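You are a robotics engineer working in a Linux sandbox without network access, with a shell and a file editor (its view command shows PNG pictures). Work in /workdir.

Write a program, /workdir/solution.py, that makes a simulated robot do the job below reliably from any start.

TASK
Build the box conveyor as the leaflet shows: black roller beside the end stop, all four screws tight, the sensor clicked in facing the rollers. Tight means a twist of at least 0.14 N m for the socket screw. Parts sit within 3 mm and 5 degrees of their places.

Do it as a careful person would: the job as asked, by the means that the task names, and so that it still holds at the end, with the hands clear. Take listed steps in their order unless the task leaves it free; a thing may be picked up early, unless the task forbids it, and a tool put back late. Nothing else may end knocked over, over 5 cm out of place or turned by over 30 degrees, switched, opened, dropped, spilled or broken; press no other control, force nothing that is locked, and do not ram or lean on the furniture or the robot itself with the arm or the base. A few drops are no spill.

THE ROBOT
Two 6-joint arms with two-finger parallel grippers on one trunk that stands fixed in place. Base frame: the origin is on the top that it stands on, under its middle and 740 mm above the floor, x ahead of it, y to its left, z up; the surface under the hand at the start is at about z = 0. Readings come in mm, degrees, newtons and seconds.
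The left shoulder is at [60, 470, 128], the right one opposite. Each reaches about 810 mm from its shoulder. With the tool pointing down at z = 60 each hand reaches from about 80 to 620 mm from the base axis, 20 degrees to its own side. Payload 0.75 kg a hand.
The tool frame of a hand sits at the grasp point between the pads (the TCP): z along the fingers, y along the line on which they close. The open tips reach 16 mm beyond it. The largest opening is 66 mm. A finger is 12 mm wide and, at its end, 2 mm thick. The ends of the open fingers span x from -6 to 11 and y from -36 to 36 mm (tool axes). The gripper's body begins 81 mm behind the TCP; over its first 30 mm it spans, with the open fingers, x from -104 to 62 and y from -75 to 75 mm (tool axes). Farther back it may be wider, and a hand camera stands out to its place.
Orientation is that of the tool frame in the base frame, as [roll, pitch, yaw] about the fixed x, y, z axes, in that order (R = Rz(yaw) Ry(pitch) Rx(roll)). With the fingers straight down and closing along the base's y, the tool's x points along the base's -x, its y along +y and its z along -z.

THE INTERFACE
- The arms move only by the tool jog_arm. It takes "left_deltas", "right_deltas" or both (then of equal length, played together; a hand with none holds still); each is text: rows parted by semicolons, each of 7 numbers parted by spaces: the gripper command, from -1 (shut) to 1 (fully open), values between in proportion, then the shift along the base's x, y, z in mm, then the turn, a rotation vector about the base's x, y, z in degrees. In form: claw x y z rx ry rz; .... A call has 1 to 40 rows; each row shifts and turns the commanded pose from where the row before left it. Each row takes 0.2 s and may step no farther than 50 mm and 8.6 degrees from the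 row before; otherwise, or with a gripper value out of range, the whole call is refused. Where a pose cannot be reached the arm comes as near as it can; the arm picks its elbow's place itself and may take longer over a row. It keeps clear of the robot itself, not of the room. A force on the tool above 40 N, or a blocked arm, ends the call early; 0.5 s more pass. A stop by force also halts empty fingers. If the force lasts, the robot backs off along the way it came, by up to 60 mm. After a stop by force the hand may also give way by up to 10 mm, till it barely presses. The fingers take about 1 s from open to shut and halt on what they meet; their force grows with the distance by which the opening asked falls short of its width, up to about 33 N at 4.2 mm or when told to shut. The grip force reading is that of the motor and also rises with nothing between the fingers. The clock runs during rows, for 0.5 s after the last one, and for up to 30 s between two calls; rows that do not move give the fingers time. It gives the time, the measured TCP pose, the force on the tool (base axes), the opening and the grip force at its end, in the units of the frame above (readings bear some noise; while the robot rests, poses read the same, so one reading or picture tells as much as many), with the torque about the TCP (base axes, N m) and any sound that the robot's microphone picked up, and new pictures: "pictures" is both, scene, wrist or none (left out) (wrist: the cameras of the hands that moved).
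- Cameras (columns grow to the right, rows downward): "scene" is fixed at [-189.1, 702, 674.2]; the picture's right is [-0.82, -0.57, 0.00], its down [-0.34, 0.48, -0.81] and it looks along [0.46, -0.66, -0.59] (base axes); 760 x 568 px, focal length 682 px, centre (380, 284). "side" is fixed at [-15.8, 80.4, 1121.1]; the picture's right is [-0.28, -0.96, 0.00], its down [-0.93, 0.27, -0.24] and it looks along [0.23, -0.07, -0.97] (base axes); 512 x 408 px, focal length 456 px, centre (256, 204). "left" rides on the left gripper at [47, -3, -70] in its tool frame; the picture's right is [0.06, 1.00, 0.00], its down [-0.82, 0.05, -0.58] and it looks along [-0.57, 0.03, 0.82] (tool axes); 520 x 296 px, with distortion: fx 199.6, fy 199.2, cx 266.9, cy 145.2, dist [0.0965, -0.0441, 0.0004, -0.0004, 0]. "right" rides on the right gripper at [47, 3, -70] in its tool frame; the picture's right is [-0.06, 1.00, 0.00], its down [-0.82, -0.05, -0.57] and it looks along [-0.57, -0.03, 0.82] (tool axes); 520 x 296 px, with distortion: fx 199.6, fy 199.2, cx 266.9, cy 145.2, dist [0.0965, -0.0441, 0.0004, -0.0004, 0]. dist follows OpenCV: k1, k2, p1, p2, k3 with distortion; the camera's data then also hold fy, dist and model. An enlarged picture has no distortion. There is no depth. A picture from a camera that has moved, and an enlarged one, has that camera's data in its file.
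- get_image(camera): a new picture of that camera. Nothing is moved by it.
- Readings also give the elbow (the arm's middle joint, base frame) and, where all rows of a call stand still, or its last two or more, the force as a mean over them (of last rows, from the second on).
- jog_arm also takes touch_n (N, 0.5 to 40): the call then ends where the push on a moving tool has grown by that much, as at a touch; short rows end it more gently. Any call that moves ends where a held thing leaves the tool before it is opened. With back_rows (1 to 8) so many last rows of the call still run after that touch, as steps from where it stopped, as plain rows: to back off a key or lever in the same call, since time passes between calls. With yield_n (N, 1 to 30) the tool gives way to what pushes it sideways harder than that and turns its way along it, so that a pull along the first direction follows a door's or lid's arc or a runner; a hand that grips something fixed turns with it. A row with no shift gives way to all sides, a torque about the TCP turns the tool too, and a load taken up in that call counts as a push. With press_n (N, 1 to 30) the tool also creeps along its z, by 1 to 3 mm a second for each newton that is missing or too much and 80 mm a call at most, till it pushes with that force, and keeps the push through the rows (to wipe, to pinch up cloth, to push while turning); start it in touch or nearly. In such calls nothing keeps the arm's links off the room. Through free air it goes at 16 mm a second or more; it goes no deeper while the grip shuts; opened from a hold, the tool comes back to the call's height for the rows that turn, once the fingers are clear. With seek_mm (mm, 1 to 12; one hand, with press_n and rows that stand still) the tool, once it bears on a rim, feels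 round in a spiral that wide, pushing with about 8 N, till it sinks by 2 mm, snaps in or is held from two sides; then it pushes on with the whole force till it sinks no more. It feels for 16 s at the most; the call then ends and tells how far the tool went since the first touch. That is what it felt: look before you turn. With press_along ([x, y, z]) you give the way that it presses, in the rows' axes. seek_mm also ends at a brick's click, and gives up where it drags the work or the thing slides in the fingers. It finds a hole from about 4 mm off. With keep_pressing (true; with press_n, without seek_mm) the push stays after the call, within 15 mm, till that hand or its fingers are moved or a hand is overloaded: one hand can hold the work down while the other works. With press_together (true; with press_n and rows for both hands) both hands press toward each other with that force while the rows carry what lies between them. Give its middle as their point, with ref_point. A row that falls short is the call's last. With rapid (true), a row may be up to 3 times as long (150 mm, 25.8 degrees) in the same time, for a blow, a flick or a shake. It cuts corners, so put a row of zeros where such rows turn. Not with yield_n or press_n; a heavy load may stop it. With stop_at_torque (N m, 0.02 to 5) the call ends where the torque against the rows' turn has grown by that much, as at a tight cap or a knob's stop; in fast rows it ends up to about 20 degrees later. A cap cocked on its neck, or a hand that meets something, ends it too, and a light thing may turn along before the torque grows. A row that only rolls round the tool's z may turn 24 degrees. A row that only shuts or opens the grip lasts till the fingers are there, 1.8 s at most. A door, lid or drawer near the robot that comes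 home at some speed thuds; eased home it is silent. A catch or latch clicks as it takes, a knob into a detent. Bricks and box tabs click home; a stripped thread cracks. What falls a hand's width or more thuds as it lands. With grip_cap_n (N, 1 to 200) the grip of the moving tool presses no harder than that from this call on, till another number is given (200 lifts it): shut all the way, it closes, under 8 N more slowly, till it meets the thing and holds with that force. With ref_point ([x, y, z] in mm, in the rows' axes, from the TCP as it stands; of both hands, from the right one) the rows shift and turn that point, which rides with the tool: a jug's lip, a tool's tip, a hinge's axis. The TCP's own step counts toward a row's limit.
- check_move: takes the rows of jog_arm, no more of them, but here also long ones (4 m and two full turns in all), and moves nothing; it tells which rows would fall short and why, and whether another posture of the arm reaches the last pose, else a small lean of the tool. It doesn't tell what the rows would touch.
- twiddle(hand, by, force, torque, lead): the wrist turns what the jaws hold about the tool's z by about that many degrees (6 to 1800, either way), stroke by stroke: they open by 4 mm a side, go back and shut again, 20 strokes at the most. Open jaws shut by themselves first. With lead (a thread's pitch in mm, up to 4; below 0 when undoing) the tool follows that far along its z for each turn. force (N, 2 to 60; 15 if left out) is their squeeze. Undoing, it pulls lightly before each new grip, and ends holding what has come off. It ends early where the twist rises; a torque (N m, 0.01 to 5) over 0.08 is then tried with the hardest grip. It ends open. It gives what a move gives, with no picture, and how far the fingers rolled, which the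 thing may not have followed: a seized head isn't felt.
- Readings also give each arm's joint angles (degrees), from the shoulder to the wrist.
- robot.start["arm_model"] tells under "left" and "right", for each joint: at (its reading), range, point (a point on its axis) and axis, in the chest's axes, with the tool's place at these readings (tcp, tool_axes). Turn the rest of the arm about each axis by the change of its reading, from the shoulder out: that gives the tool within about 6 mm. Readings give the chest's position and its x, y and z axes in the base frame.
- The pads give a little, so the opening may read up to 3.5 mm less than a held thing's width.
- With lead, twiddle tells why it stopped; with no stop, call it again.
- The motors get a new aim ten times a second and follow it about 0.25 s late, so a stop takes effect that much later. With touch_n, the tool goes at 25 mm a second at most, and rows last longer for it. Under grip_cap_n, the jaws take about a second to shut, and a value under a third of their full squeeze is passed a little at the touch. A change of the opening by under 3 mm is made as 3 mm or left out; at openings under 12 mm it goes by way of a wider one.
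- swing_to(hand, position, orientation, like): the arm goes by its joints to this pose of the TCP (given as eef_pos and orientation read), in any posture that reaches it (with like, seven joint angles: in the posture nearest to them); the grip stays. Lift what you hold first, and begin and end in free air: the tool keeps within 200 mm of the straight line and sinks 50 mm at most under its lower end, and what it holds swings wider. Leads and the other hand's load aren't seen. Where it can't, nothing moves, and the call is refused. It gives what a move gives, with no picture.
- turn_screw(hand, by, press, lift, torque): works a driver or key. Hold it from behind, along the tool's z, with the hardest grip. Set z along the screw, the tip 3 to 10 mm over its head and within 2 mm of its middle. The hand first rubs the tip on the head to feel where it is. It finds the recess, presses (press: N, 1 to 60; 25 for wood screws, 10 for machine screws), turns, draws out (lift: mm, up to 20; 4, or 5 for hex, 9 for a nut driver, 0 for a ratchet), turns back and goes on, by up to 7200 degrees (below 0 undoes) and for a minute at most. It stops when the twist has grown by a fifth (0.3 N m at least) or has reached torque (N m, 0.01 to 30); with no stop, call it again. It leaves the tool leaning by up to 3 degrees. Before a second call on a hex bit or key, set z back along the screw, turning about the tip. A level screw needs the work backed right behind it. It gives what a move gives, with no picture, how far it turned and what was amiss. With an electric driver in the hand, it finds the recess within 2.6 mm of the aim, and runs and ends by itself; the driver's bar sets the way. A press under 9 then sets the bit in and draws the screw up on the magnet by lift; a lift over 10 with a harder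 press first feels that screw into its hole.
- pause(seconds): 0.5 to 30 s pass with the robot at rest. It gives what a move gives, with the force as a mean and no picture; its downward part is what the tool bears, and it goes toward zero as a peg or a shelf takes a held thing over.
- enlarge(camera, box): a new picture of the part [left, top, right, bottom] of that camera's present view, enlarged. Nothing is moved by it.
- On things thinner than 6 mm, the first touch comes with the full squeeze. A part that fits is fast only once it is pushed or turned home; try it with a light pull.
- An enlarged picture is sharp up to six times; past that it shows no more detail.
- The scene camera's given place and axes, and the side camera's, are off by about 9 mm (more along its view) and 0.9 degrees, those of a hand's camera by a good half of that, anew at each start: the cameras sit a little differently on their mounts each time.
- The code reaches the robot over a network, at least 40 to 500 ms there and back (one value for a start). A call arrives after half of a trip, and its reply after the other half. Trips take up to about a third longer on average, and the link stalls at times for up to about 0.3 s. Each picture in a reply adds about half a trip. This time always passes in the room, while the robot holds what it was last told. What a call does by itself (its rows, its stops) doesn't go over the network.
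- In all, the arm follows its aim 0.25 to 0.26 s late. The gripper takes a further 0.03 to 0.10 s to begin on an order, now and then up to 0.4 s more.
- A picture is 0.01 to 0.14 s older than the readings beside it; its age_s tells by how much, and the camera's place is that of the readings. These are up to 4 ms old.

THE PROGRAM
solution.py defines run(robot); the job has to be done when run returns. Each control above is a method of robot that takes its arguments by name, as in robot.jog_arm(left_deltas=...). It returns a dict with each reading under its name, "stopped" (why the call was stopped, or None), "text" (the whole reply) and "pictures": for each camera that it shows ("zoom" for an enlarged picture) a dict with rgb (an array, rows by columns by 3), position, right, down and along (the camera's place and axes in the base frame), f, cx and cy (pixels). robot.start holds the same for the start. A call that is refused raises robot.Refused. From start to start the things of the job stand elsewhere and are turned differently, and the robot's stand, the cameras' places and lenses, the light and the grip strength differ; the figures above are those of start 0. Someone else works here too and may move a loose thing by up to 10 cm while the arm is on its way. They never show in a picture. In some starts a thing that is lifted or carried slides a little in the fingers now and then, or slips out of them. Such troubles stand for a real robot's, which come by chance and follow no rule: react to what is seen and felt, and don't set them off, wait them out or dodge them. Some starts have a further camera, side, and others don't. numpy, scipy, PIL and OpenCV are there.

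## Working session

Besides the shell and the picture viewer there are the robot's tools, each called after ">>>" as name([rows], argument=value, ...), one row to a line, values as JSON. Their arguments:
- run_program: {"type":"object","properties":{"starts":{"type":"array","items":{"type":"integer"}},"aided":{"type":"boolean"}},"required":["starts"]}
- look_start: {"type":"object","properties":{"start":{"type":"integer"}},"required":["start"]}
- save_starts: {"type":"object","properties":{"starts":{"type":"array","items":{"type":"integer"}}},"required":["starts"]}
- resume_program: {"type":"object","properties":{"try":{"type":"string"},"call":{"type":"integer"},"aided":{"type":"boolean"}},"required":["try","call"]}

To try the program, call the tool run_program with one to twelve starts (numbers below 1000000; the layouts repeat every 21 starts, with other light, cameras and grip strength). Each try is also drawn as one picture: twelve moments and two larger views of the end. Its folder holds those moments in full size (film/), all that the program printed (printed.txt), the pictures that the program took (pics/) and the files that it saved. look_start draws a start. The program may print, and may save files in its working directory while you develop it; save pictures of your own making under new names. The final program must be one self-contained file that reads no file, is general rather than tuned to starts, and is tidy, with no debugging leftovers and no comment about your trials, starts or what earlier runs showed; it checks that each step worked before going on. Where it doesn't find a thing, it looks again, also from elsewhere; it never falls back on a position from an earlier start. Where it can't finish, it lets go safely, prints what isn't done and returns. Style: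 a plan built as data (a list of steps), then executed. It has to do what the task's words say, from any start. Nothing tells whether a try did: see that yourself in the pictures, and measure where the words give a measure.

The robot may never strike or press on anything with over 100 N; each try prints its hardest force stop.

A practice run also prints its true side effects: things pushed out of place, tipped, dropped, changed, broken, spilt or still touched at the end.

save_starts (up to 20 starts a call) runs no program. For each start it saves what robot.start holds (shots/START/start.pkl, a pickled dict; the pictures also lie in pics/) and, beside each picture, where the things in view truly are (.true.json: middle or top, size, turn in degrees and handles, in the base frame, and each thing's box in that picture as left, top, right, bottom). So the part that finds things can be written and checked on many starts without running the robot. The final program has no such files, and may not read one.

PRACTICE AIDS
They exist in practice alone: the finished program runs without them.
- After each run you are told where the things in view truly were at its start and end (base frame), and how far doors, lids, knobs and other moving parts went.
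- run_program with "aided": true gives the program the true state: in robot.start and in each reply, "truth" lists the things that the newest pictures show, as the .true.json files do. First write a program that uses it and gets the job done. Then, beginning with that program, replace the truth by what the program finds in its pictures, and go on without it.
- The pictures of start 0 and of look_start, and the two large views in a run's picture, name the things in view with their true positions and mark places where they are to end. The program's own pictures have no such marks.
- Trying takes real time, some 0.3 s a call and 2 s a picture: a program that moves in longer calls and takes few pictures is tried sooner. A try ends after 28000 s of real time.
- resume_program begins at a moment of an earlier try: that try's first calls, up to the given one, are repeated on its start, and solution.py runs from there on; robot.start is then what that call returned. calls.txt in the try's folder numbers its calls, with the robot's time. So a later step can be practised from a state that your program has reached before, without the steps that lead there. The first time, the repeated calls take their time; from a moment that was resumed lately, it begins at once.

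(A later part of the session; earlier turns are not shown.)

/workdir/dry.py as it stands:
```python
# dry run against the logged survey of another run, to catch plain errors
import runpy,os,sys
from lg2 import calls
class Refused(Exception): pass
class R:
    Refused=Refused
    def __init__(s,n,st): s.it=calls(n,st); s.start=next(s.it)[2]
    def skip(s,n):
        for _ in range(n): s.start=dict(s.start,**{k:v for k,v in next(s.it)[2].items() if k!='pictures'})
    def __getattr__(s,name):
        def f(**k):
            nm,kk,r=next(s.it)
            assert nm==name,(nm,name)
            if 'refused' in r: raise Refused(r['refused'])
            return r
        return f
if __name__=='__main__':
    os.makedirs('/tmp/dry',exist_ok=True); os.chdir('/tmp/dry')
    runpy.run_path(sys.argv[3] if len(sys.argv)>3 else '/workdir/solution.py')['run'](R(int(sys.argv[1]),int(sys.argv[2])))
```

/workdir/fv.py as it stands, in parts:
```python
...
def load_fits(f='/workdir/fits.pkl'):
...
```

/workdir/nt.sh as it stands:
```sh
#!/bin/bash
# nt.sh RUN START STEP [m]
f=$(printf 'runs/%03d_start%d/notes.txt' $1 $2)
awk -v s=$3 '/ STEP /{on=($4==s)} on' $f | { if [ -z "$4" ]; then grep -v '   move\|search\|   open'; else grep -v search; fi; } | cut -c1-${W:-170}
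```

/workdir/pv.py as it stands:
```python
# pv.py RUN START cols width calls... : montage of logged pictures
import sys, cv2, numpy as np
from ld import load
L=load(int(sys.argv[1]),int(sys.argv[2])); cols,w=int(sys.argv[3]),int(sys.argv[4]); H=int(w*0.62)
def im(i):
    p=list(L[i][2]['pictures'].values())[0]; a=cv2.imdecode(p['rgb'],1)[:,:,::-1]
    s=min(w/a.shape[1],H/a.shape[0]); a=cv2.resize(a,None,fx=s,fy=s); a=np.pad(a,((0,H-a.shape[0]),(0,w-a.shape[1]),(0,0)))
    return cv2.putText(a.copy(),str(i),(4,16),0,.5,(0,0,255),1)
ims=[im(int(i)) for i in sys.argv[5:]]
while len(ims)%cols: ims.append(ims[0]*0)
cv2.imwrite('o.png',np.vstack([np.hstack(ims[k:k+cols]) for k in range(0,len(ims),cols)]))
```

```bash
cd /workdir && ./nt.sh 31 36 10 | cut -c1-190 | head -100; grep -n "def join" -A10 src/b_shape.py
```

```text
392 644s STEP 10 seat rail 2
392 644s  plan left rail 447.7 -19.3 18.6 cost 9 tilt 27 hold -5 0 19 -0 -156 -0 open 34 spot False
396 656s   confirm True rail 458.8 -51.8 26.6 err 3.8 -29.8 7.6 fits rai:0.72/133/0.9
396 656s  plan right rail 458.8 -51.8 26.6 cost 7 tilt 38 hold 8 0 22 0 144 0 open 41 spot False
400 667s   confirm True rail 464.2 -70.1 18.8 err 9.2 -48.1 -0.2 fits rai:0.74/186/0.8
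400 667s  plan right rail 464.2 -70.1 18.8 cost 9 tilt 24 hold 9 0 19 0 156 0 open 41 spot False
403 671s   confirm True rail 464.2 -70.9 18.7 err 9.2 -48.9 -0.3 fits rai:0.67/172/0.7
405 674s   confirm True rail 464.4 -71.3 18.6 err 9.4 -49.3 -0.4 fits rai:0.71/177/0.7
413 684s   measure True seat 2.8 -1.4 27.6 ends -0.1 0.2 4.5 hold 5.7 -0.0 17.4 0.1 154.7 -0.2 err 2.3 -52.0 0.6 S 236.7 -15.2 q 24 90 15 45 146 0.79/310 fra:0.86/54/1.0
417 687s   measure True seat -1.6 -0.6 11.3 ends -0.0 0.1 1.5 hold 7.2 0.4 17.6 -0.0 154.5 0.0 err 2.0 -50.7 -1.7 S 236.7 -15.2 q 26 92 17 41 144 0.79/307 fra:0.87/36/1.0
427 704s   measure True seat 0.0 0.5 4.4 ends -0.1 -1.1 -6.3 hold 7.4 0.5 16.7 -0.3 156.1 0.1 err 2.2 -51.3 -3.6 S 236.7 -15.2 q 26 94 19 38 141 0.81/308 fra:0.86/45/1.0
432 709s   measure True seat -1.8 -0.1 30.7 ends -0.0 0.0 0.5 hold 10.1 0.6 17.8 -0.4 156.1 -0.2 err 1.6 -48.4 -2.3 S 236.7 -15.2 q 25 90 15 46 146 0.80/311 fra:0.85/55/1
436 712s   measure True seat 4.9 -0.6 10.4 ends -0.0 0.5 1.4 hold 7.1 0.3 17.2 -0.3 156.1 0.1 err 2.1 -51.1 -0.6 S 236.7 -15.2 q 26 92 17 43 144 0.79/313 fra:0.85/35/1.0
446 728s   measure True seat 2.5 -0.8 30.5 ends -0.0 1.0 3.4 hold 6.2 0.6 15.8 -0.2 155.2 0.5 err 1.9 -52.7 -0.5 S 236.7 -15.2 q 25 90 15 46 145 0.78/311 fra:0.86/53/1.0
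450 732s   measure True seat 0.8 -0.3 9.3 ends -0.0 0.0 1.7 hold 6.9 0.1 17.4 -0.3 155.2 0.9 err 2.4 -52.0 -0.7 S 236.7 -15.2 q 26 92 16 41 144 0.79/308 fra:0.85/34/1.0
458 748s   measure True seat -0.6 -0.1 19.3 ends -0.0 0.5 3.7 hold 7.0 0.6 16.0 -0.1 153.6 0.1 err 2.6 -51.6 -0.7 S 236.7 -15.2 q 25 92 16 42 144 0.82/138 fra:0.87/51/1.0
460 753s   measure True tool 117.6 77.6 60.3 hold 7.5 0.4 17.7 -0.3 153.3 0.1 err 15.1 -49.3 -4.3 S 236.7 -15.2 q 40 75 16 43 146 0.82/137 fra:0.72/16/1.0
466 761s   confirm True rail 112.0 95.1 7.0 err 14.0 -46.9 -0.0 fits rai:0.67/178/0.6
466 761s  plan left rail 112.0 95.1 7.0 cost 4 tilt 12 hold 2 0 17 -0 -168 -0 open 41 spot False
471 773s   confirm True rail 112.6 94.5 6.9 err 14.6 -47.5 -0.1 fits rai:0.76/280/0.8
473 776s   confirm True rail 112.7 94.1 6.9 err 14.7 -47.9 -0.1 fits rai:0.77/129/0.8
480 786s   measure True seat 4.1 0.6 27.5 ends -0.0 1.0 -1.3 hold -3.0 0.7 16.8 -0.3 -167.8 0.1 err 3.2 -54.3 -0.5 S 236.7 -15.2 q 38 67 -5 65 22 0.78/271 fra:0.86/166/1.
483 788s   measure True seat -1.2 1.4 12.4 ends -0.0 -0.0 -0.8 hold -1.7 0.5 16.3 -0.3 -167.7 -0.0 err 2.0 -52.1 -0.6 S 236.7 -15.2 q 38 70 -5 62 23 0.76/334 fra:0.85/133
493 806s   measure True seat -2.8 -1.0 30.3 ends -0.2 -0.7 -7.9 hold 1.5 0.3 15.1 -0.0 -165.0 -0.3 err 2.6 -49.5 -2.7 S 236.7 -15.2 q 37 68 -5 65 22 0.79/292 fra:0.86/169
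496 808s   measure True seat 1.4 -1.4 11.3 ends -0.0 0.8 -1.4 hold 0.9 0.2 16.0 -0.2 -164.6 -0.2 err 2.2 -50.6 -0.7 S 236.7 -15.2 q 37 72 -6 58 23 0.77/327 fra:0.85/121/1
506 825s   measure True seat -0.9 0.1 29.8 ends -0.2 0.3 -8.3 hold 1.1 0.4 15.1 -0.1 -162.0 -0.0 err 2.8 -49.3 -3.2 S 236.7 -15.2 q 35 71 -6 61 23 0.80/286 fra:0.86/168/1
509 828s   measure True seat 0.6 0.1 11.5 ends -0.0 0.4 -0.3 hold 1.6 0.2 15.6 -0.2 -162.0 -0.5 err 2.8 -49.8 -0.5 S 236.7 -15.2 q 35 75 -8 54 25 0.74/319 fra:0.85/121/1.
516 841s   measure True seat -2.2 0.7 17.3 ends -0.2 1.0 -8.2 hold 2.5 0.5 14.4 -0.3 -159.2 -0.2 err 2.3 -49.0 -3.7 S 236.7 -15.2 q 34 75 -7 54 25 0.83/241 fra:0.86/264/1
519 847s   measure True tool 125.7 -18.0 65.4 hold 1.9 0.5 16.9 -0.4 -158.7 -0.4 err -5.5 -50.3 -1.1 S 236.7 -15.3 q 31 86 -9 44 24 0.83/238 fra:0.85/135/1.0
525 856s   confirm True rail 125.2 -20.9 6.9 err -5.8 -48.9 -0.1 fits rai:0.79/111/0.8
525 856s  plan left rail 125.2 -20.9 6.9 cost 16 tilt 11 hold 2 0 17 -0 -168 -0 open 41 spot False
529 860s   confirm True rail 125.3 -21.5 6.9 err -5.7 -49.5 -0.1 fits rai:0.76/281/0.8
531 863s   confirm True rail 125.1 -21.7 6.9 err -5.9 -49.7 -0.1 fits rai:0.77/131/0.8
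541 877s   measure True seat 1.8 0.5 28.5 ends -0.0 -0.2 0.8 hold -0.7 0.2 17.8 0.0 -168.5 0.0 err 2.2 -52.1 0.5 S 236.7 -15.3 q 37 67 -4 66 22 0.77/270 fra:0.87/165/1.0
544 879s   measure True seat -4.5 0.6 11.2 ends -0.0 -0.4 3.1 hold 4.5 0.3 16.1 0.3 -169.9 0.2 err 2.3 -46.7 0.2 S 236.7 -15.3 q 39 68 -4 64 22 0.68/340 fra:0.85/126/1.0
554 900s   measure True seat 3.5 0.2 29.9 ends -0.0 1.3 -3.1 hold 0.9 0.7 16.0 0.1 -168.9 0.3 err 2.9 -49.8 -1.1 S 236.7 -15.3 q 39 63 -4 69 20 0.79/271 fra:0.86/195/1.0
557 903s   measure True seat -1.4 -0.7 9.1 ends -0.0 1.2 1.0 hold 2.1 0.5 16.1 0.1 -169.4 0.0 err 3.0 -48.8 -0.9 S 236.7 -15.3 q 39 68 -4 64 21 0.69/336 fra:0.85/115/1.0
567 924s   measure True seat 0.4 -0.6 29.8 ends -0.2 0.3 -8.1 hold 1.1 0.5 15.8 0.2 -166.8 1.0 err 2.1 -49.7 -3.2 S 236.7 -15.3 q 38 65 -4 68 21 0.80/290 fra:0.86/167/1.0
570 927s   measure True seat -4.0 -0.9 10.8 ends -0.0 0.4 1.9 hold 3.9 0.2 15.6 -0.1 -167.7 0.1 err 2.8 -48.2 -0.2 S 236.7 -15.3 q 38 70 -6 61 23 0.70/335 fra:0.86/115/1.
579 946s   measure True seat 3.1 -0.6 17.0 ends -0.0 -2.0 -1.8 hold 1.7 0.4 15.7 0.2 -167.0 -0.3 err 2.1 -49.3 -1.0 S 236.7 -15.3 q 38 68 -5 63 23 0.82/260 fra:0.85/252/1
582 952s   measure True tool 89.8 -88.2 66.4 hold 0.1 0.6 17.4 0.1 -166.1 0.6 err -21.4 -46.9 -0.6 S 236.7 -15.3 q 49 55 -7 66 33 0.80/257 fra:0.83/47/1.0
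588 961s   confirm True rail 91.6 -89.6 6.9 err -19.4 -44.6 -0.1 fits rai:0.77/116/0.8
588 961s  plan right rail 91.6 -89.6 6.9 cost 16 tilt 12 hold 2 0 17 -0 -168 -0 open 41 spot False
592 973s   confirm True rail 90.7 -91.3 6.6 err -20.3 -46.3 -0.4 fits rai:0.79/119/1.0
594 976s   confirm True rail 90.4 -91.5 6.5 err -20.6 -46.5 -0.5 fits rai:0.79/127/1.0
601 986s   measure True seat -2.2 1.1 25.9 ends -0.2 -0.2 7.6 hold -2.2 -0.2 19.0 0.0 -165.8 -0.2 err 1.7 -47.2 0.9 S 236.7 -15.3 q 32 76 5 62 -24 0.73/320 fra:0.87/103/1
604 989s   measure True seat -0.4 1.1 10.6 ends -0.0 -0.1 0.7 hold -2.7 -0.7 18.9 -0.1 -166.0 -0.4 err 2.8 -46.9 -1.3 S 236.7 -15.4 q 31 81 7 56 -26 0.72/331 fra:0.86/73/
614 1006s   measure True seat 4.6 0.3 31.0 ends -0.1 -0.1 -4.8 hold 0.1 -0.5 16.7 0.1 -167.6 -0.1 err 1.9 -50.9 -2.9 S 236.7 -15.4 q 30 79 7 59 -26 0.72/274 fra:0.86/109/
617 1013s   measure True seat -3.5 1.1 11.1 ends -0.0 0.4 0.8 hold -2.8 -1.0 18.9 0.1 -167.1 -0.3 err 2.8 -47.9 -0.8 S 236.7 -15.4 q 32 78 6 58 -25 0.71/330 fra:0.86/74/1
627 1034s   measure True seat 2.5 0.3 30.9 ends -0.0 0.1 1.6 hold 0.2 -0.4 17.8 -0.0 -166.6 -0.1 err 2.0 -49.9 -0.0 S 236.7 -15.4 q 31 77 6 61 -25 0.72/274 fra:0.87/108/1
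630 1037s   measure True seat -2.0 0.0 12.0 ends -0.0 0.1 1.4 hold -1.8 -0.2 18.7 -0.1 -166.1 -0.1 err 2.7 -47.3 -0.0 S 236.7 -15.4 q 32 79 7 57 -26 0.71/331 fra:0.86/74/
639 1057s   measure True seat 3.4 -1.2 19.4 ends -0.1 0.2 -5.1 hold 0.5 -0.8 16.1 0.4 -168.1 0.0 err 2.5 -50.8 -2.5 S 236.7 -15.4 q 31 80 7 58 -26 0.71/266 fra:0.84/213/1
642 1066s   measure True tool 115.7 -34.4 68.2 hold 0.5 0.0 20.0 0.3 -165.0 0.2 err 7.3 -49.9 0.5 S 236.6 -15.6 q 26 92 4 52 -16 0.78/254 fra:0.82/134/1.0
648 1079s   confirm True rail 115.4 -32.8 6.9 err 8.4 -51.8 -0.1 fits rai:0.79/113/1.0
648 1079s  plan right rail 115.4 -32.8 6.9 cost 28 tilt 12 hold 2 0 17 -0 -168 -0 open 41 spot False
651 1084s   confirm True rail 115.5 -32.9 6.8 err 8.5 -51.9 -0.2 fits rai:0.79/120/1.0
653 1086s   confirm True rail 115.5 -33.2 6.7 err 8.5 -52.2 -0.3 fits rai:0.79/130/1.0
661 1097s   measure False seat -2.1 -9.5 32.3 ends -0.1 5.3 -0.3 hold 3.6 0.0 18.9 -0.0 -167.6 -0.0 err 11.0 -46.5 17.3 S 236.6 -15.6 q 31 75 6 63 -26 0.36/272 fra:0.78/2
664 1104s   measure True seat -4.0 1.3 12.5 ends -0.2 0.3 8.6 hold 0.6 -0.6 20.4 -0.2 -164.4 -0.4 err 2.8 -49.6 2.5 S 236.6 -15.6 q 33 77 6 59 -25 0.71/340 fra:0.86/83/1.
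674 1124s   measure True seat -1.5 -0.2 28.3 ends -2.1 0.1 26.0 hold -0.3 -0.4 21.5 0.4 -155.5 -0.4 err 2.3 -47.1 7.3 S 236.6 -15.6 q 30 79 8 58 -27 0.71/315 fra:0.87/112
677 1131s   measure True seat 0.5 0.5 10.6 ends -0.1 0.1 4.5 hold 0.6 -0.1 21.9 0.3 -154.0 -0.2 err 2.1 -48.1 0.6 S 236.6 -15.6 q 26 90 15 43 -35 0.70/317 fra:0.87/81/1.0
687 1152s   measure True seat -1.0 0.8 29.5 ends -2.3 0.2 27.3 hold 0.1 -0.4 23.9 0.3 -144.4 -0.2 err 2.3 -45.6 6.5 S 236.6 -15.6 q 24 90 16 45 -35 0.70/276 fra:0.87/118/
690 1159s   measure True seat 3.0 0.1 12.5 ends -0.2 0.1 7.9 hold 3.0 -0.5 22.7 0.6 -141.8 -0.1 err 2.6 -48.6 1.5 S 236.6 -15.6 q 22 100 33 30 -52 0.68/266 fra:0.87/94/1.
698 1180s   measure True seat -2.4 -0.4 20.7 ends -0.2 3.0 7.4 hold 0.1 0.0 22.4 -0.4 -139.2 0.6 err 2.1 -46.2 6.7 S 236.6 -15.6 q 21 101 38 29 -58 0.72/83 fra:0.87/114/1
701 1185s   measure True tool 98.5 135.8 72.0 hold 10.1 -0.2 18.4 0.0 -128.0 -0.7 err 17.5 -51.9 9.4 S 236.6 -15.6 q 44 71 32 32 -48 0.67/158 fra:0.81/28/1.0
707 1199s   confirm True rail 85.7 161.6 15.6 err 13.7 -40.4 8.6 fits rai:0.80/78/1.0
707 1199s  plan left rail 85.7 161.6 15.6 cost 28 tilt 10 hold 2 0 17 -0 -168 -0 open 41 spot False
712 1214s   confirm True rail 89.4 155.3 6.9 err 17.4 -46.7 -0.1 fits rai:0.76/280/0.8
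712 1214s  plan left rail 89.4 155.3 6.9 cost 28 tilt 12 hold 2 0 17 -0 -168 -0 open 41 spot False
716 1220s   confirm True rail 89.6 155.1 6.9 err 17.6 -46.9 -0.1 fits rai:0.76/280/0.8
718 1223s   confirm True rail 89.4 154.8 6.9 err 17.4 -47.2 -0.1 fits rai:0.78/130/0.8
726 1235s   measure True seat 3.7 0.0 28.9 ends -1.8 0.6 24.0 hold -1.1 0.3 17.3 -0.1 -176.5 -0.9 err 2.5 -52.3 8.0 S 236.6 -15.6 q 38 67 -4 65 22 0.78/272 fra:0.86/162/1
729 1242s   measure True seat -4.0 -0.6 11.2 ends -0.0 0.1 1.4 hold 2.0 0.4 16.7 -0.1 -177.1 -1.1 err 1.9 -48.6 -0.8 S 236.6 -15.6 q 43 59 -0 75 19 0.70/353 fra:0.85/117/
740 1263s   measure True seat 1.0 -0.4 31.3 ends -0.2 -0.1 -8.7 hold 1.4 0.4 16.2 0.3 -174.3 -0.4 err 2.1 -50.5 -3.7 S 236.6 -15.6 q 44 54 0 79 18 0.79/346 fra:0.84/231/1
743 1266s   measure True seat -1.1 0.3 10.9 ends -0.0 0.5 0.9 hold 2.5 0.2 16.4 0.3 -174.8 -0.5 err 2.9 -49.5 -1.0 S 236.6 -15.6 q 43 61 -2 72 19 0.69/345 fra:0.87/118/1.
754 1286s   measure True seat 0.4 1.1 30.0 ends -0.2 0.4 -8.2 hold 1.5 0.4 16.6 0.0 -172.0 -0.7 err 2.6 -50.0 -4.0 S 236.6 -15.6 q 42 58 -1 76 19 0.79/346 fra:0.86/322/1.
757 1290s   measure True seat 1.5 -0.1 10.0 ends -0.0 0.8 -1.5 hold -1.0 0.5 17.0 0.0 -171.9 -0.6 err 2.5 -53.1 -1.0 S 236.6 -15.6 q 41 64 -2 68 20 0.69/343 fra:0.86/124/
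766 1310s   measure True seat -4.0 -0.5 16.9 ends -0.0 0.1 -0.5 hold 3.0 0.4 15.6 -0.1 -171.8 -1.0 err 2.1 -49.6 -3.1 S 236.6 -15.6 q 40 64 -2 69 21 0.73/278 fra:0.85/237
769 1315s   measure True tool 108.8 -61.7 67.9 hold -0.4 0.4 18.0 -0.4 -168.1 -0.6 err -0.7 -52.6 -3.9 S 236.6 -15.6 q 45 60 -0 68 8 0.79/262 fra:0.79/98/1.0
775 1325s   confirm True rail 110.3 -57.3 7.0 err 0.3 -49.3 -0.0 fits rai:0.76/116/0.8
775 1325s  plan right rail 110.3 -57.3 7.0 cost 40 tilt 12 hold 2 0 17 -0 -168 -0 open 41 spot False
779 1338s   confirm False rail 110.3 -57.3 7.0 err -69.7 -115.3 -0.0 fits rai:0.09/120/0.0
779 1338s !! seat rail 2: the rail is not where it was
780 1342s  plan left rail 179.3 57.7 16.3 cost 40 tilt 9 hold 2 0 17 -0 -168 -0 open 41 spot False
785 1356s   confirm True rail 181.9 58.4 7.4 err 1.9 0.4 0.4 fits rai:0.88/282/1.0
785 1356s  plan right rail 181.9 58.4 7.4 cost 42 tilt 12 hold 2 0 17 -0 -168 -0 open 41 spot False
789 1372s   confirm True rail 182.1 56.9 5.9 err 2.1 -1.1 -1.1 fits rai:0.88/116/1.0
791 1374s   confirm True rail 182.1 57.3 5.9 err 2.1 -0.7 -1.1 fits rai:0.88/126/1.0
799 1384s   measure True seat 1.7 1.1 26.4 ends -0.0 -0.6 0.2 hold 4.7 -0.4 20.9 0.4 -167.7 -0.2 err 2.7 -0.2 -0.5 S 236.6 -15.6 q 32 76 5 62 -25 0.88/279 fra:0.87/108/1.
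802 1387s   measure True seat 1.1 0.4 13.0 ends -0.0 -0.6 0.5 hold 5.2 -0.3 21.3 0.3 -167.6 -0.4 err 2.9 -0.6 -1.0 S 236.6 -15.6 q 33 77 6 60 -25 0.87/332 fra:0.86/85/1.0
809 1395s   measure True seat -0.5 0.3 -1.4 ends -0.0 0.0 -0.5 hold 4.0 -0.4 21.1 0.3 -167.7 -0.6 err 2.8 -0.1 -1.4 S 236.6 -15.6 q 34 78 6 57 -25 0.87/349 fra:0.86/140/1
813 1401s    home 0.87 112 1.0 0.2 0.5 0.1 -0.0 -0.2 0.1 score 37 36 37 37
55:    def join(self, other, T, edges=True):
56-        """Takes in another shape at a pose."""
57-        self.solids += other.placed(T)
58-        for row in other.rows if edges else ():
59-            self.rows.append(np.r_[apply(T, row[:6].reshape(2, 3)).ravel(), (row[6:12].reshape(2, 3) @ T[:3, :3].T).ravel(), row[12:]])
60-        return self
61-
62-    def placed(self, T):
63-        """The solids (planes and corners) at a pose."""
64-        back = inv(T)
65-        return [(planes @ back, apply(T, corners)) for planes, corners in self.solids]
```

```bash
cd /workdir && cat rp.py; cat fv.py; python3 pv.py 31 36 2 700 395 399 412 416; sed -n '/^class Fit/,$p' src/c_view.py
```

```text
# replay a run with its own source (from the last saved state before the first wanted call); dump the refine calls at the wanted call numbers
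import sys,os,re,glob,pickle,numpy as np
from dry import R
from lg2 import rdir
class Done(BaseException): pass
n,st=int(sys.argv[1]),int(sys.argv[2]); want=[tuple(map(int,(a.split('-')*2)[:2])) for a in sys.argv[3:]]
os.makedirs('/tmp/dry%d'%st,exist_ok=True); os.chdir('/tmp/dry%d'%st)
G={'__name__':'sol','__file__':rdir(n,st)+'/src.py'}; exec(compile(open(G['__file__']).read(),'src.py','exec'),G)
states=[(int(re.findall(r'_(\d+)\.pkl',f)[0]),f) for f in glob.glob(rdir(n,st)+'/state*.pkl') if 'end' not in f]
states=sorted(s for s in states if s[0]<min(a for a,b in want)); robot=R(n,st); base=0
if states: base,G['RESUME']=states[-1]; robot.skip(base)
f0=G['refine']; out=[]; only=os.environ.get('KIND')
def refine(kind,views,guess,cover,blockers,start=None,**k):
    f=f0(kind,views,guess,cover,blockers,start,**k); c=G['REC'][0].n+base
    if c>max(b for a,b in want): raise Done
    if any(a<=c<=b for a,b in want) and (not only or kind.name.startswith(only)) and len(views)<=int(os.environ.get('NV',9)) and (not os.environ.get('ZOOM') or views[-1].f>300):
        out.append(dict(call=c,kind=kind.name,length=kind.length,fuzz=kind.shape.fuzz,rows=list(kind.shape.rows),solids=list(kind.shape.solids),guess=guess,cover=cover,blockers=blockers,start=start,T=f.T,share=f.share,count=f.count,fill=f.fill,truth=G['REC'][0].truth,
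            views=[dict(rgb=v.rgb.astype(np.float16),f=v.f,centre=v.centre,T=v.T,blind=v.blind,tool=v.tool) for v in views]))
    return f
G['refine']=refine; G['save_state']=lambda *a:None
try: G['run'](robot)
except Done: pass
pickle.dump(out,open(os.environ.get('OUT','/workdir/fits.pkl'),'wb')); print([(i,o['call'],o['kind'][:3],round(float(o['share']),2)) for i,o in enumerate(out)][:60])
from dev import *
def load_fits(f='/workdir/fits.pkl'):
    F=pickle.load(open(f,'rb'))
    for o in F:
        vs=[]
        for d in o['views']:
            v=View(dict(rgb=d['rgb'].astype(np.float32),f=d['f'],cx=d['centre'][0]+.5,cy=d['centre'][1]+.5),d['T']); v.blind=d['blind']; v.tool=d['tool']; vs.append(v)
        o['views']=vs; o['shape']=Shape(o.get('fuzz',.12)); o['shape'].rows=o['rows']; o['shape'].solids=o['solids']
        o['K']={(k.name,round(k.length)):k for k in LARGE+(SCREW,)}.get((o['kind'],round(o['length'])))
    return F
def show(F,idx,out='/workdir/v/a.png',cols=3,gain=1.0):
    ims=[];lab=[]
    for i in idx:
        o=F[i]
        for v in o['views']:
            img=np.clip(v.rgb[...,::-1]*gain,0,255).astype(np.uint8); img[v.blind]=img[v.blind]//2+(30,0,0)
            im=draw(v,[(o['shape'],o['T']),(o['shape'],o['guess'])][::-1],1,o['blockers'],img)
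            k=min(520/im.shape[1],300/im.shape[0]); ims.append(im if k>=1 else cv2.resize(im,None,fx=k,fy=k,interpolation=cv2.INTER_AREA)); lab.append('%d c%d %s %.2f'%(i,o['call'],o['kind'],o['share']))
    mont(ims,out,cols,1,lab)
if __name__=='__main__':
    import sys; F=load_fits(); show(F,list(map(int,sys.argv[1:])) or range(len(F)))
class Fit:
    """The pose of a shape that agrees best with the edges in some pictures and with a guess."""

    def __init__(self, shape, views, guess, cover, blockers=(), layer="plain", widths=(6, 3, 1.5, 0.9), start=None):
        self.T, self.support, self.count = guess if start is None else start, 0.0, 0.0
        prior = np.linalg.inv(cover)
        self.information = np.zeros((6, 6))
        for width in widths:
            marks = [Marks(v, shape, self.T, int(3 * width + 2), blockers, layer) for v in views]
            self.marks = [m for m in marks if len(m.points)]
            for _ in range(6):
                self.information, pull, self.support, self.count = self.equations(width, shape.fuzz * max(width, 1))
                step = np.linalg.solve(self.information + prior, pull - prior @ untwist(inv(guess) @ self.T))
                self.T = self.T @ twist(step)
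                if np.abs(step).max() < 0.01:
                    break
        self.surprise = untwist(inv(guess) @ self.T) @ prior @ untwist(inv(guess) @ self.T)
        self.share, self.score = self.support / max(self.count, 1e-6), self.support - 0.55 * self.count

    def equations(self, width, fuzz):
        information, pull, support, count = np.zeros((6, 6)), np.zeros(6), 0.0, 0.0
        for marks in self.marks:
            miss, J = marks.misses(self.T)
            belief = marks.strengths * np.exp(-0.5 * (miss / width) ** 2)
            total = belief.sum(1)
            weight = marks.weights * total / (total + 0.12)
            mean = (belief * miss).sum(1) / (total + 1e-9)
            trust = weight / (0.8 + 0.6 * width ** 2)
            A, b = J.T @ (J * trust[:, None]), J.T @ (trust * mean)
            swelling = A[:6, 6:] @ np.linalg.inv(A[6:, 6:] + np.eye(2) / fuzz ** 2)
            information += A[:6, :6] - swelling @ A[6:, :6]
            pull += b[:6] - swelling @ b[6:]
            support += weight.sum()
            count += marks.weights.sum()
        return information, pull, support, countTraceback (most recent call last):
  File "/workdir/pv.py", line 9, in <module>
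    ims=[im(int(i)) for i in sys.argv[5:]]
         ~~^^^^^^^^
  File "/workdir/pv.py", line 6, in im
    p=list(L[i][2]['pictures'].values())[0]; a=cv2.imdecode(p['rgb'],1)[:,:,::-1]
      ~~~~~~~~~~~~~~~~~~~~~~~~~~~~~~~~~~^^^
IndexError: list index out of range
```

View /workdir/o.png

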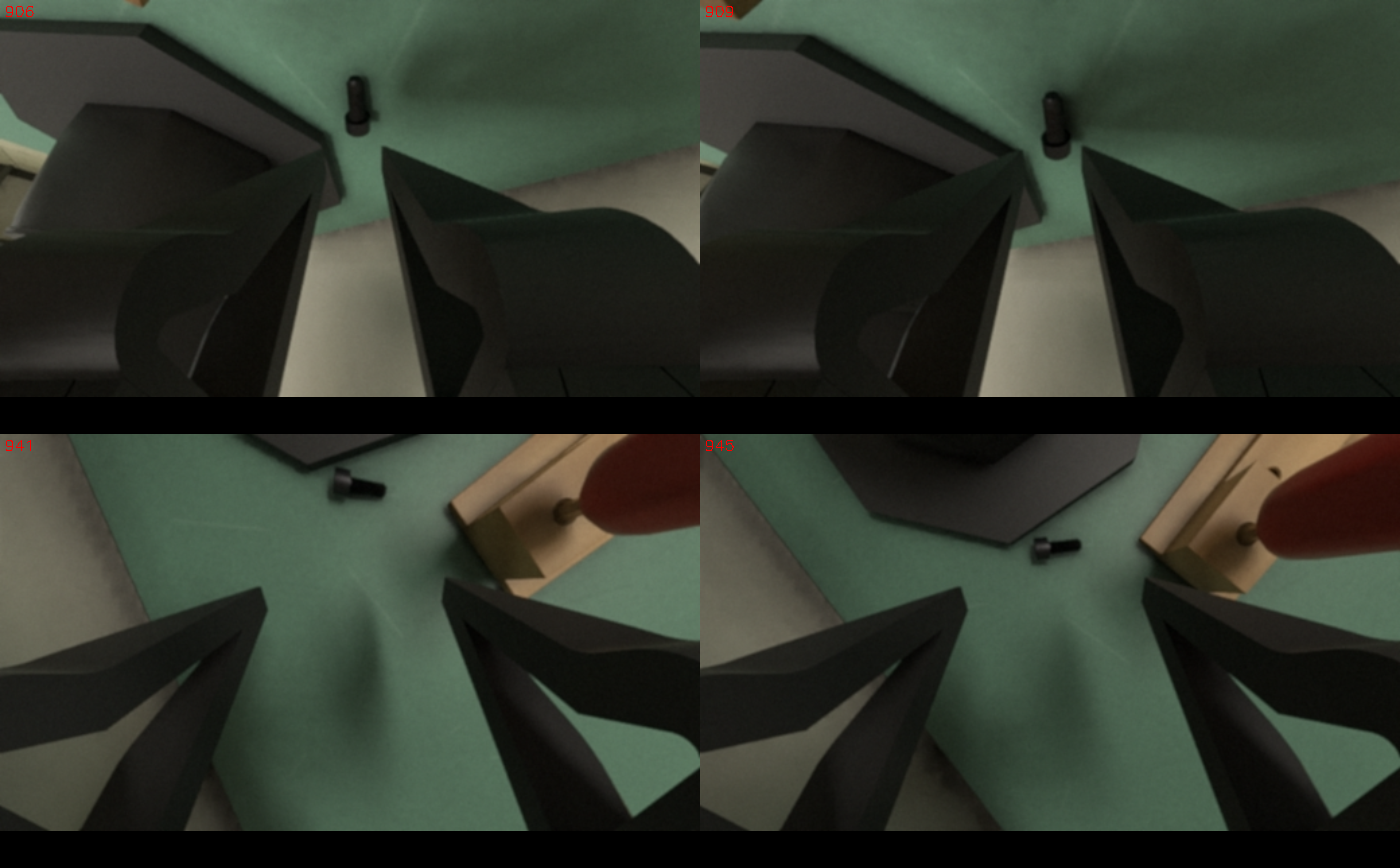

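```bash
cd /workdir && KIND=rail python3 rp.py 31 36 396-413 && python3 -c "
from fv import *
F=load_fits()
for i,o in enumerate(F): print(i,o['call'],o['guess'][:3,3],o['T'][:3,3],round(o['share'],2),round(o['count']),round(o['fill'],2),len(o['views']),np.sqrt(np.diag(o['cover'])))
" && python3 fv.py 0 2 3 4 5 7
```

```text
[(0, 396, 'rai', 0.69), (1, 396, 'rai', 0.64), (2, 396, 'rai', 0.64), (3, 396, 'rai', 0.72), (4, 400, 'rai', 0.74), (5, 400, 'rai', 0.74), (6, 400, 'rai', 0.74), (7, 400, 'rai', 0.74), (8, 403, 'rai', 0.67), (9, 403, 'rai', 0.67), (10, 403, 'rai', 0.67), (11, 403, 'rai', 0.67), (12, 405, 'rai', 0.72), (13, 405, 'rai', 0.72), (14, 405, 'rai', 0.72), (15, 405, 'rai', 0.71), (16, 413, 'rai', 0.79)]
0 396 [447.68 -19.3   18.62] [456.23 -30.51  25.4 ] 0.69 123 0.88 1 [8. 6. 6. 6. 2. 3.]
1 396 [446.95  -9.32  18.63] [456.61 -33.77  29.53] 0.64 141 0.9 1 [8. 6. 6. 6. 2. 3.]
2 396 [448.41 -29.27  18.61] [456.21 -32.16  26.19] 0.64 128 0.88 1 [8. 6. 6. 6. 2. 3.]
3 396 [456.23 -30.51  25.4 ] [458.37 -51.65  27.12] 0.72 133 0.89 1 [11.38  8.56  8.55  8.49  2.84  4.25]
4 400 [458.73 -51.72  26.63] [464.22 -70.    19.36] 0.74 186 0.77 1 [8. 6. 6. 6. 2. 3.]
5 400 [457.27 -41.82  26.68] [464.18 -69.96  19.4 ] 0.74 186 0.77 1 [8. 6. 6. 6. 2. 3.]
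6 400 [460.19 -61.61  26.58] [464.34 -70.01  19.29] 0.74 186 0.77 1 [8. 6. 6. 6. 2. 3.]
7 400 [464.22 -70.    19.36] [464.46 -70.09  18.73] 0.74 186 0.77 1 [11.35  8.53  8.52  8.49  2.84  4.25]
8 403 [464.24 -70.13  18.79] [464.44 -71.7   18.32] 0.67 172 0.71 1 [8. 6. 6. 6. 2. 3.]
9 403 [462.74 -60.25  18.57] [464.42 -71.36  18.4 ] 0.67 172 0.71 1 [8. 6. 6. 6. 2. 3.]
10 403 [465.73 -80.02  19.01] [464.46 -72.03  18.21] 0.67 171 0.73 1 [8. 6. 6. 6. 2. 3.]
11 403 [464.24 -70.13  18.79] [464.43 -71.24  18.5 ] 0.67 172 0.7 1 [3.17 2.97 3.67 8.02 1.65 2.8 ]
12 405 [464.21 -70.92  18.66] [464.9  -74.94  18.04] 0.72 177 0.79 1 [8. 6. 6. 6. 2. 3.]
13 405 [462.73 -61.03  18.49] [464.87 -74.78  18.16] 0.72 177 0.78 1 [8. 6. 6. 6. 2. 3.]
14 405 [465.7  -80.8   18.83] [464.9  -75.03  17.95] 0.72 177 0.79 1 [8. 6. 6. 6. 2. 3.]
15 405 [464.21 -70.92  18.66] [464.63 -71.67  18.6 ] 0.71 178 0.69 1 [3.18 2.93 2.93 7.52 1.27 2.81]
16 413 [235.36 -14.73  86.67] [235.37 -18.01  84.5 ] 0.79 311 1.0 3 [2.86 0.53 2.32 1.   4.   1.  ]
```

View /workdir/v/a.png

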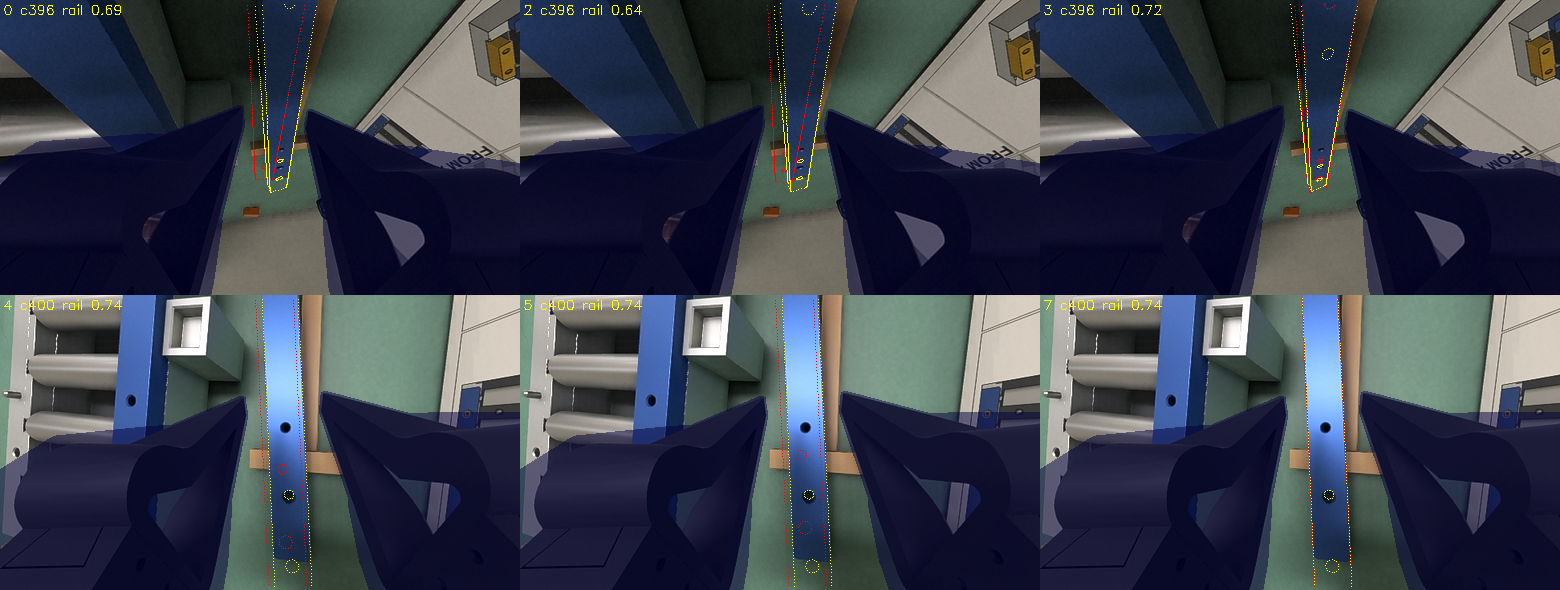

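```bash
cd /workdir && mkdir -p rf && for r in 031 029 028 027; do for d in runs/${r}_start*; do s=${d##*start}; a=$(grep -m1 "STEP 9 " $d/notes.txt | cut -d' ' -f1); b=$(grep -m1 "STEP 11 " $d/notes.txt | cut -d' ' -f1); [ -n "$a" -a -n "$b" ] && [ -n "$(ls $d/state09* 2>/dev/null)" ] && echo $((10#$r)) $s $((a+1))-$b; done; done > rf/list; wc -l rf/list; head -16 rf/list | xargs -P2 -L1 sh -c 'KIND=rail NV=2 OUT=/workdir/rf/$0_$1.pkl timeout 280 python3 rp.py $0 $1 $2 > /dev/null 2>&1; echo $0 $1 done' | tail -3; ls -la rf
```

```text
15 rf/list
27 4 done
27 9 done
27 3 done
total 2075640
drwxr-xr-x  2 agent agent       4096 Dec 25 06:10 .
drwxr-xr-x 18 agent agent       4096 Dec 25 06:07 ..
-rw-r--r--  1 agent agent   37865627 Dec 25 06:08 27_0.pkl
-rw-r--r--  1 agent agent   82947238 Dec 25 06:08 27_11.pkl
-rw-r--r--  1 agent agent   24487491 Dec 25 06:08 27_14.pkl
-rw-r--r--  1 agent agent   40778249 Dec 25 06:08 27_16.pkl
-rw-r--r--  1 agent agent  335135925 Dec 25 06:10 27_3.pkl
-rw-r--r--  1 agent agent   47783992 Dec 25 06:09 27_4.pkl
-rw-r--r--  1 agent agent   43091283 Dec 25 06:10 27_9.pkl
-rw-r--r--  1 agent agent   29943742 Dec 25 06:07 31_2.pkl
-rw-r--r--  1 agent agent   29805990 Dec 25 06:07 31_26.pkl
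-rw-r--r--  1 agent agent   30007046 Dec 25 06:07 31_31.pkl
-rw-r--r--  1 agent agent  156926274 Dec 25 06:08 31_32.pkl
-rw-r--r--  1 agent agent   30508367 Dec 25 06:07 31_34.pkl
-rw-r--r--  1 agent agent 1174014964 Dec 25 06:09 31_36.pkl
-rw-r--r--  1 agent agent   30531238 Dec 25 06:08 31_38.pkl
-rw-r--r--  1 agent agent   31543302 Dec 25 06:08 31_40.pkl
-rw-r--r--  1 agent agent        205 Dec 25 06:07 listgrep: runs/029_start11/notes.txt: No such file or directory
grep: runs/029_start11/notes.txt: No such file or directory
grep: runs/028_start11/notes.txt: No such file or directory
grep: runs/028_start11/notes.txt: No such file or directory
```

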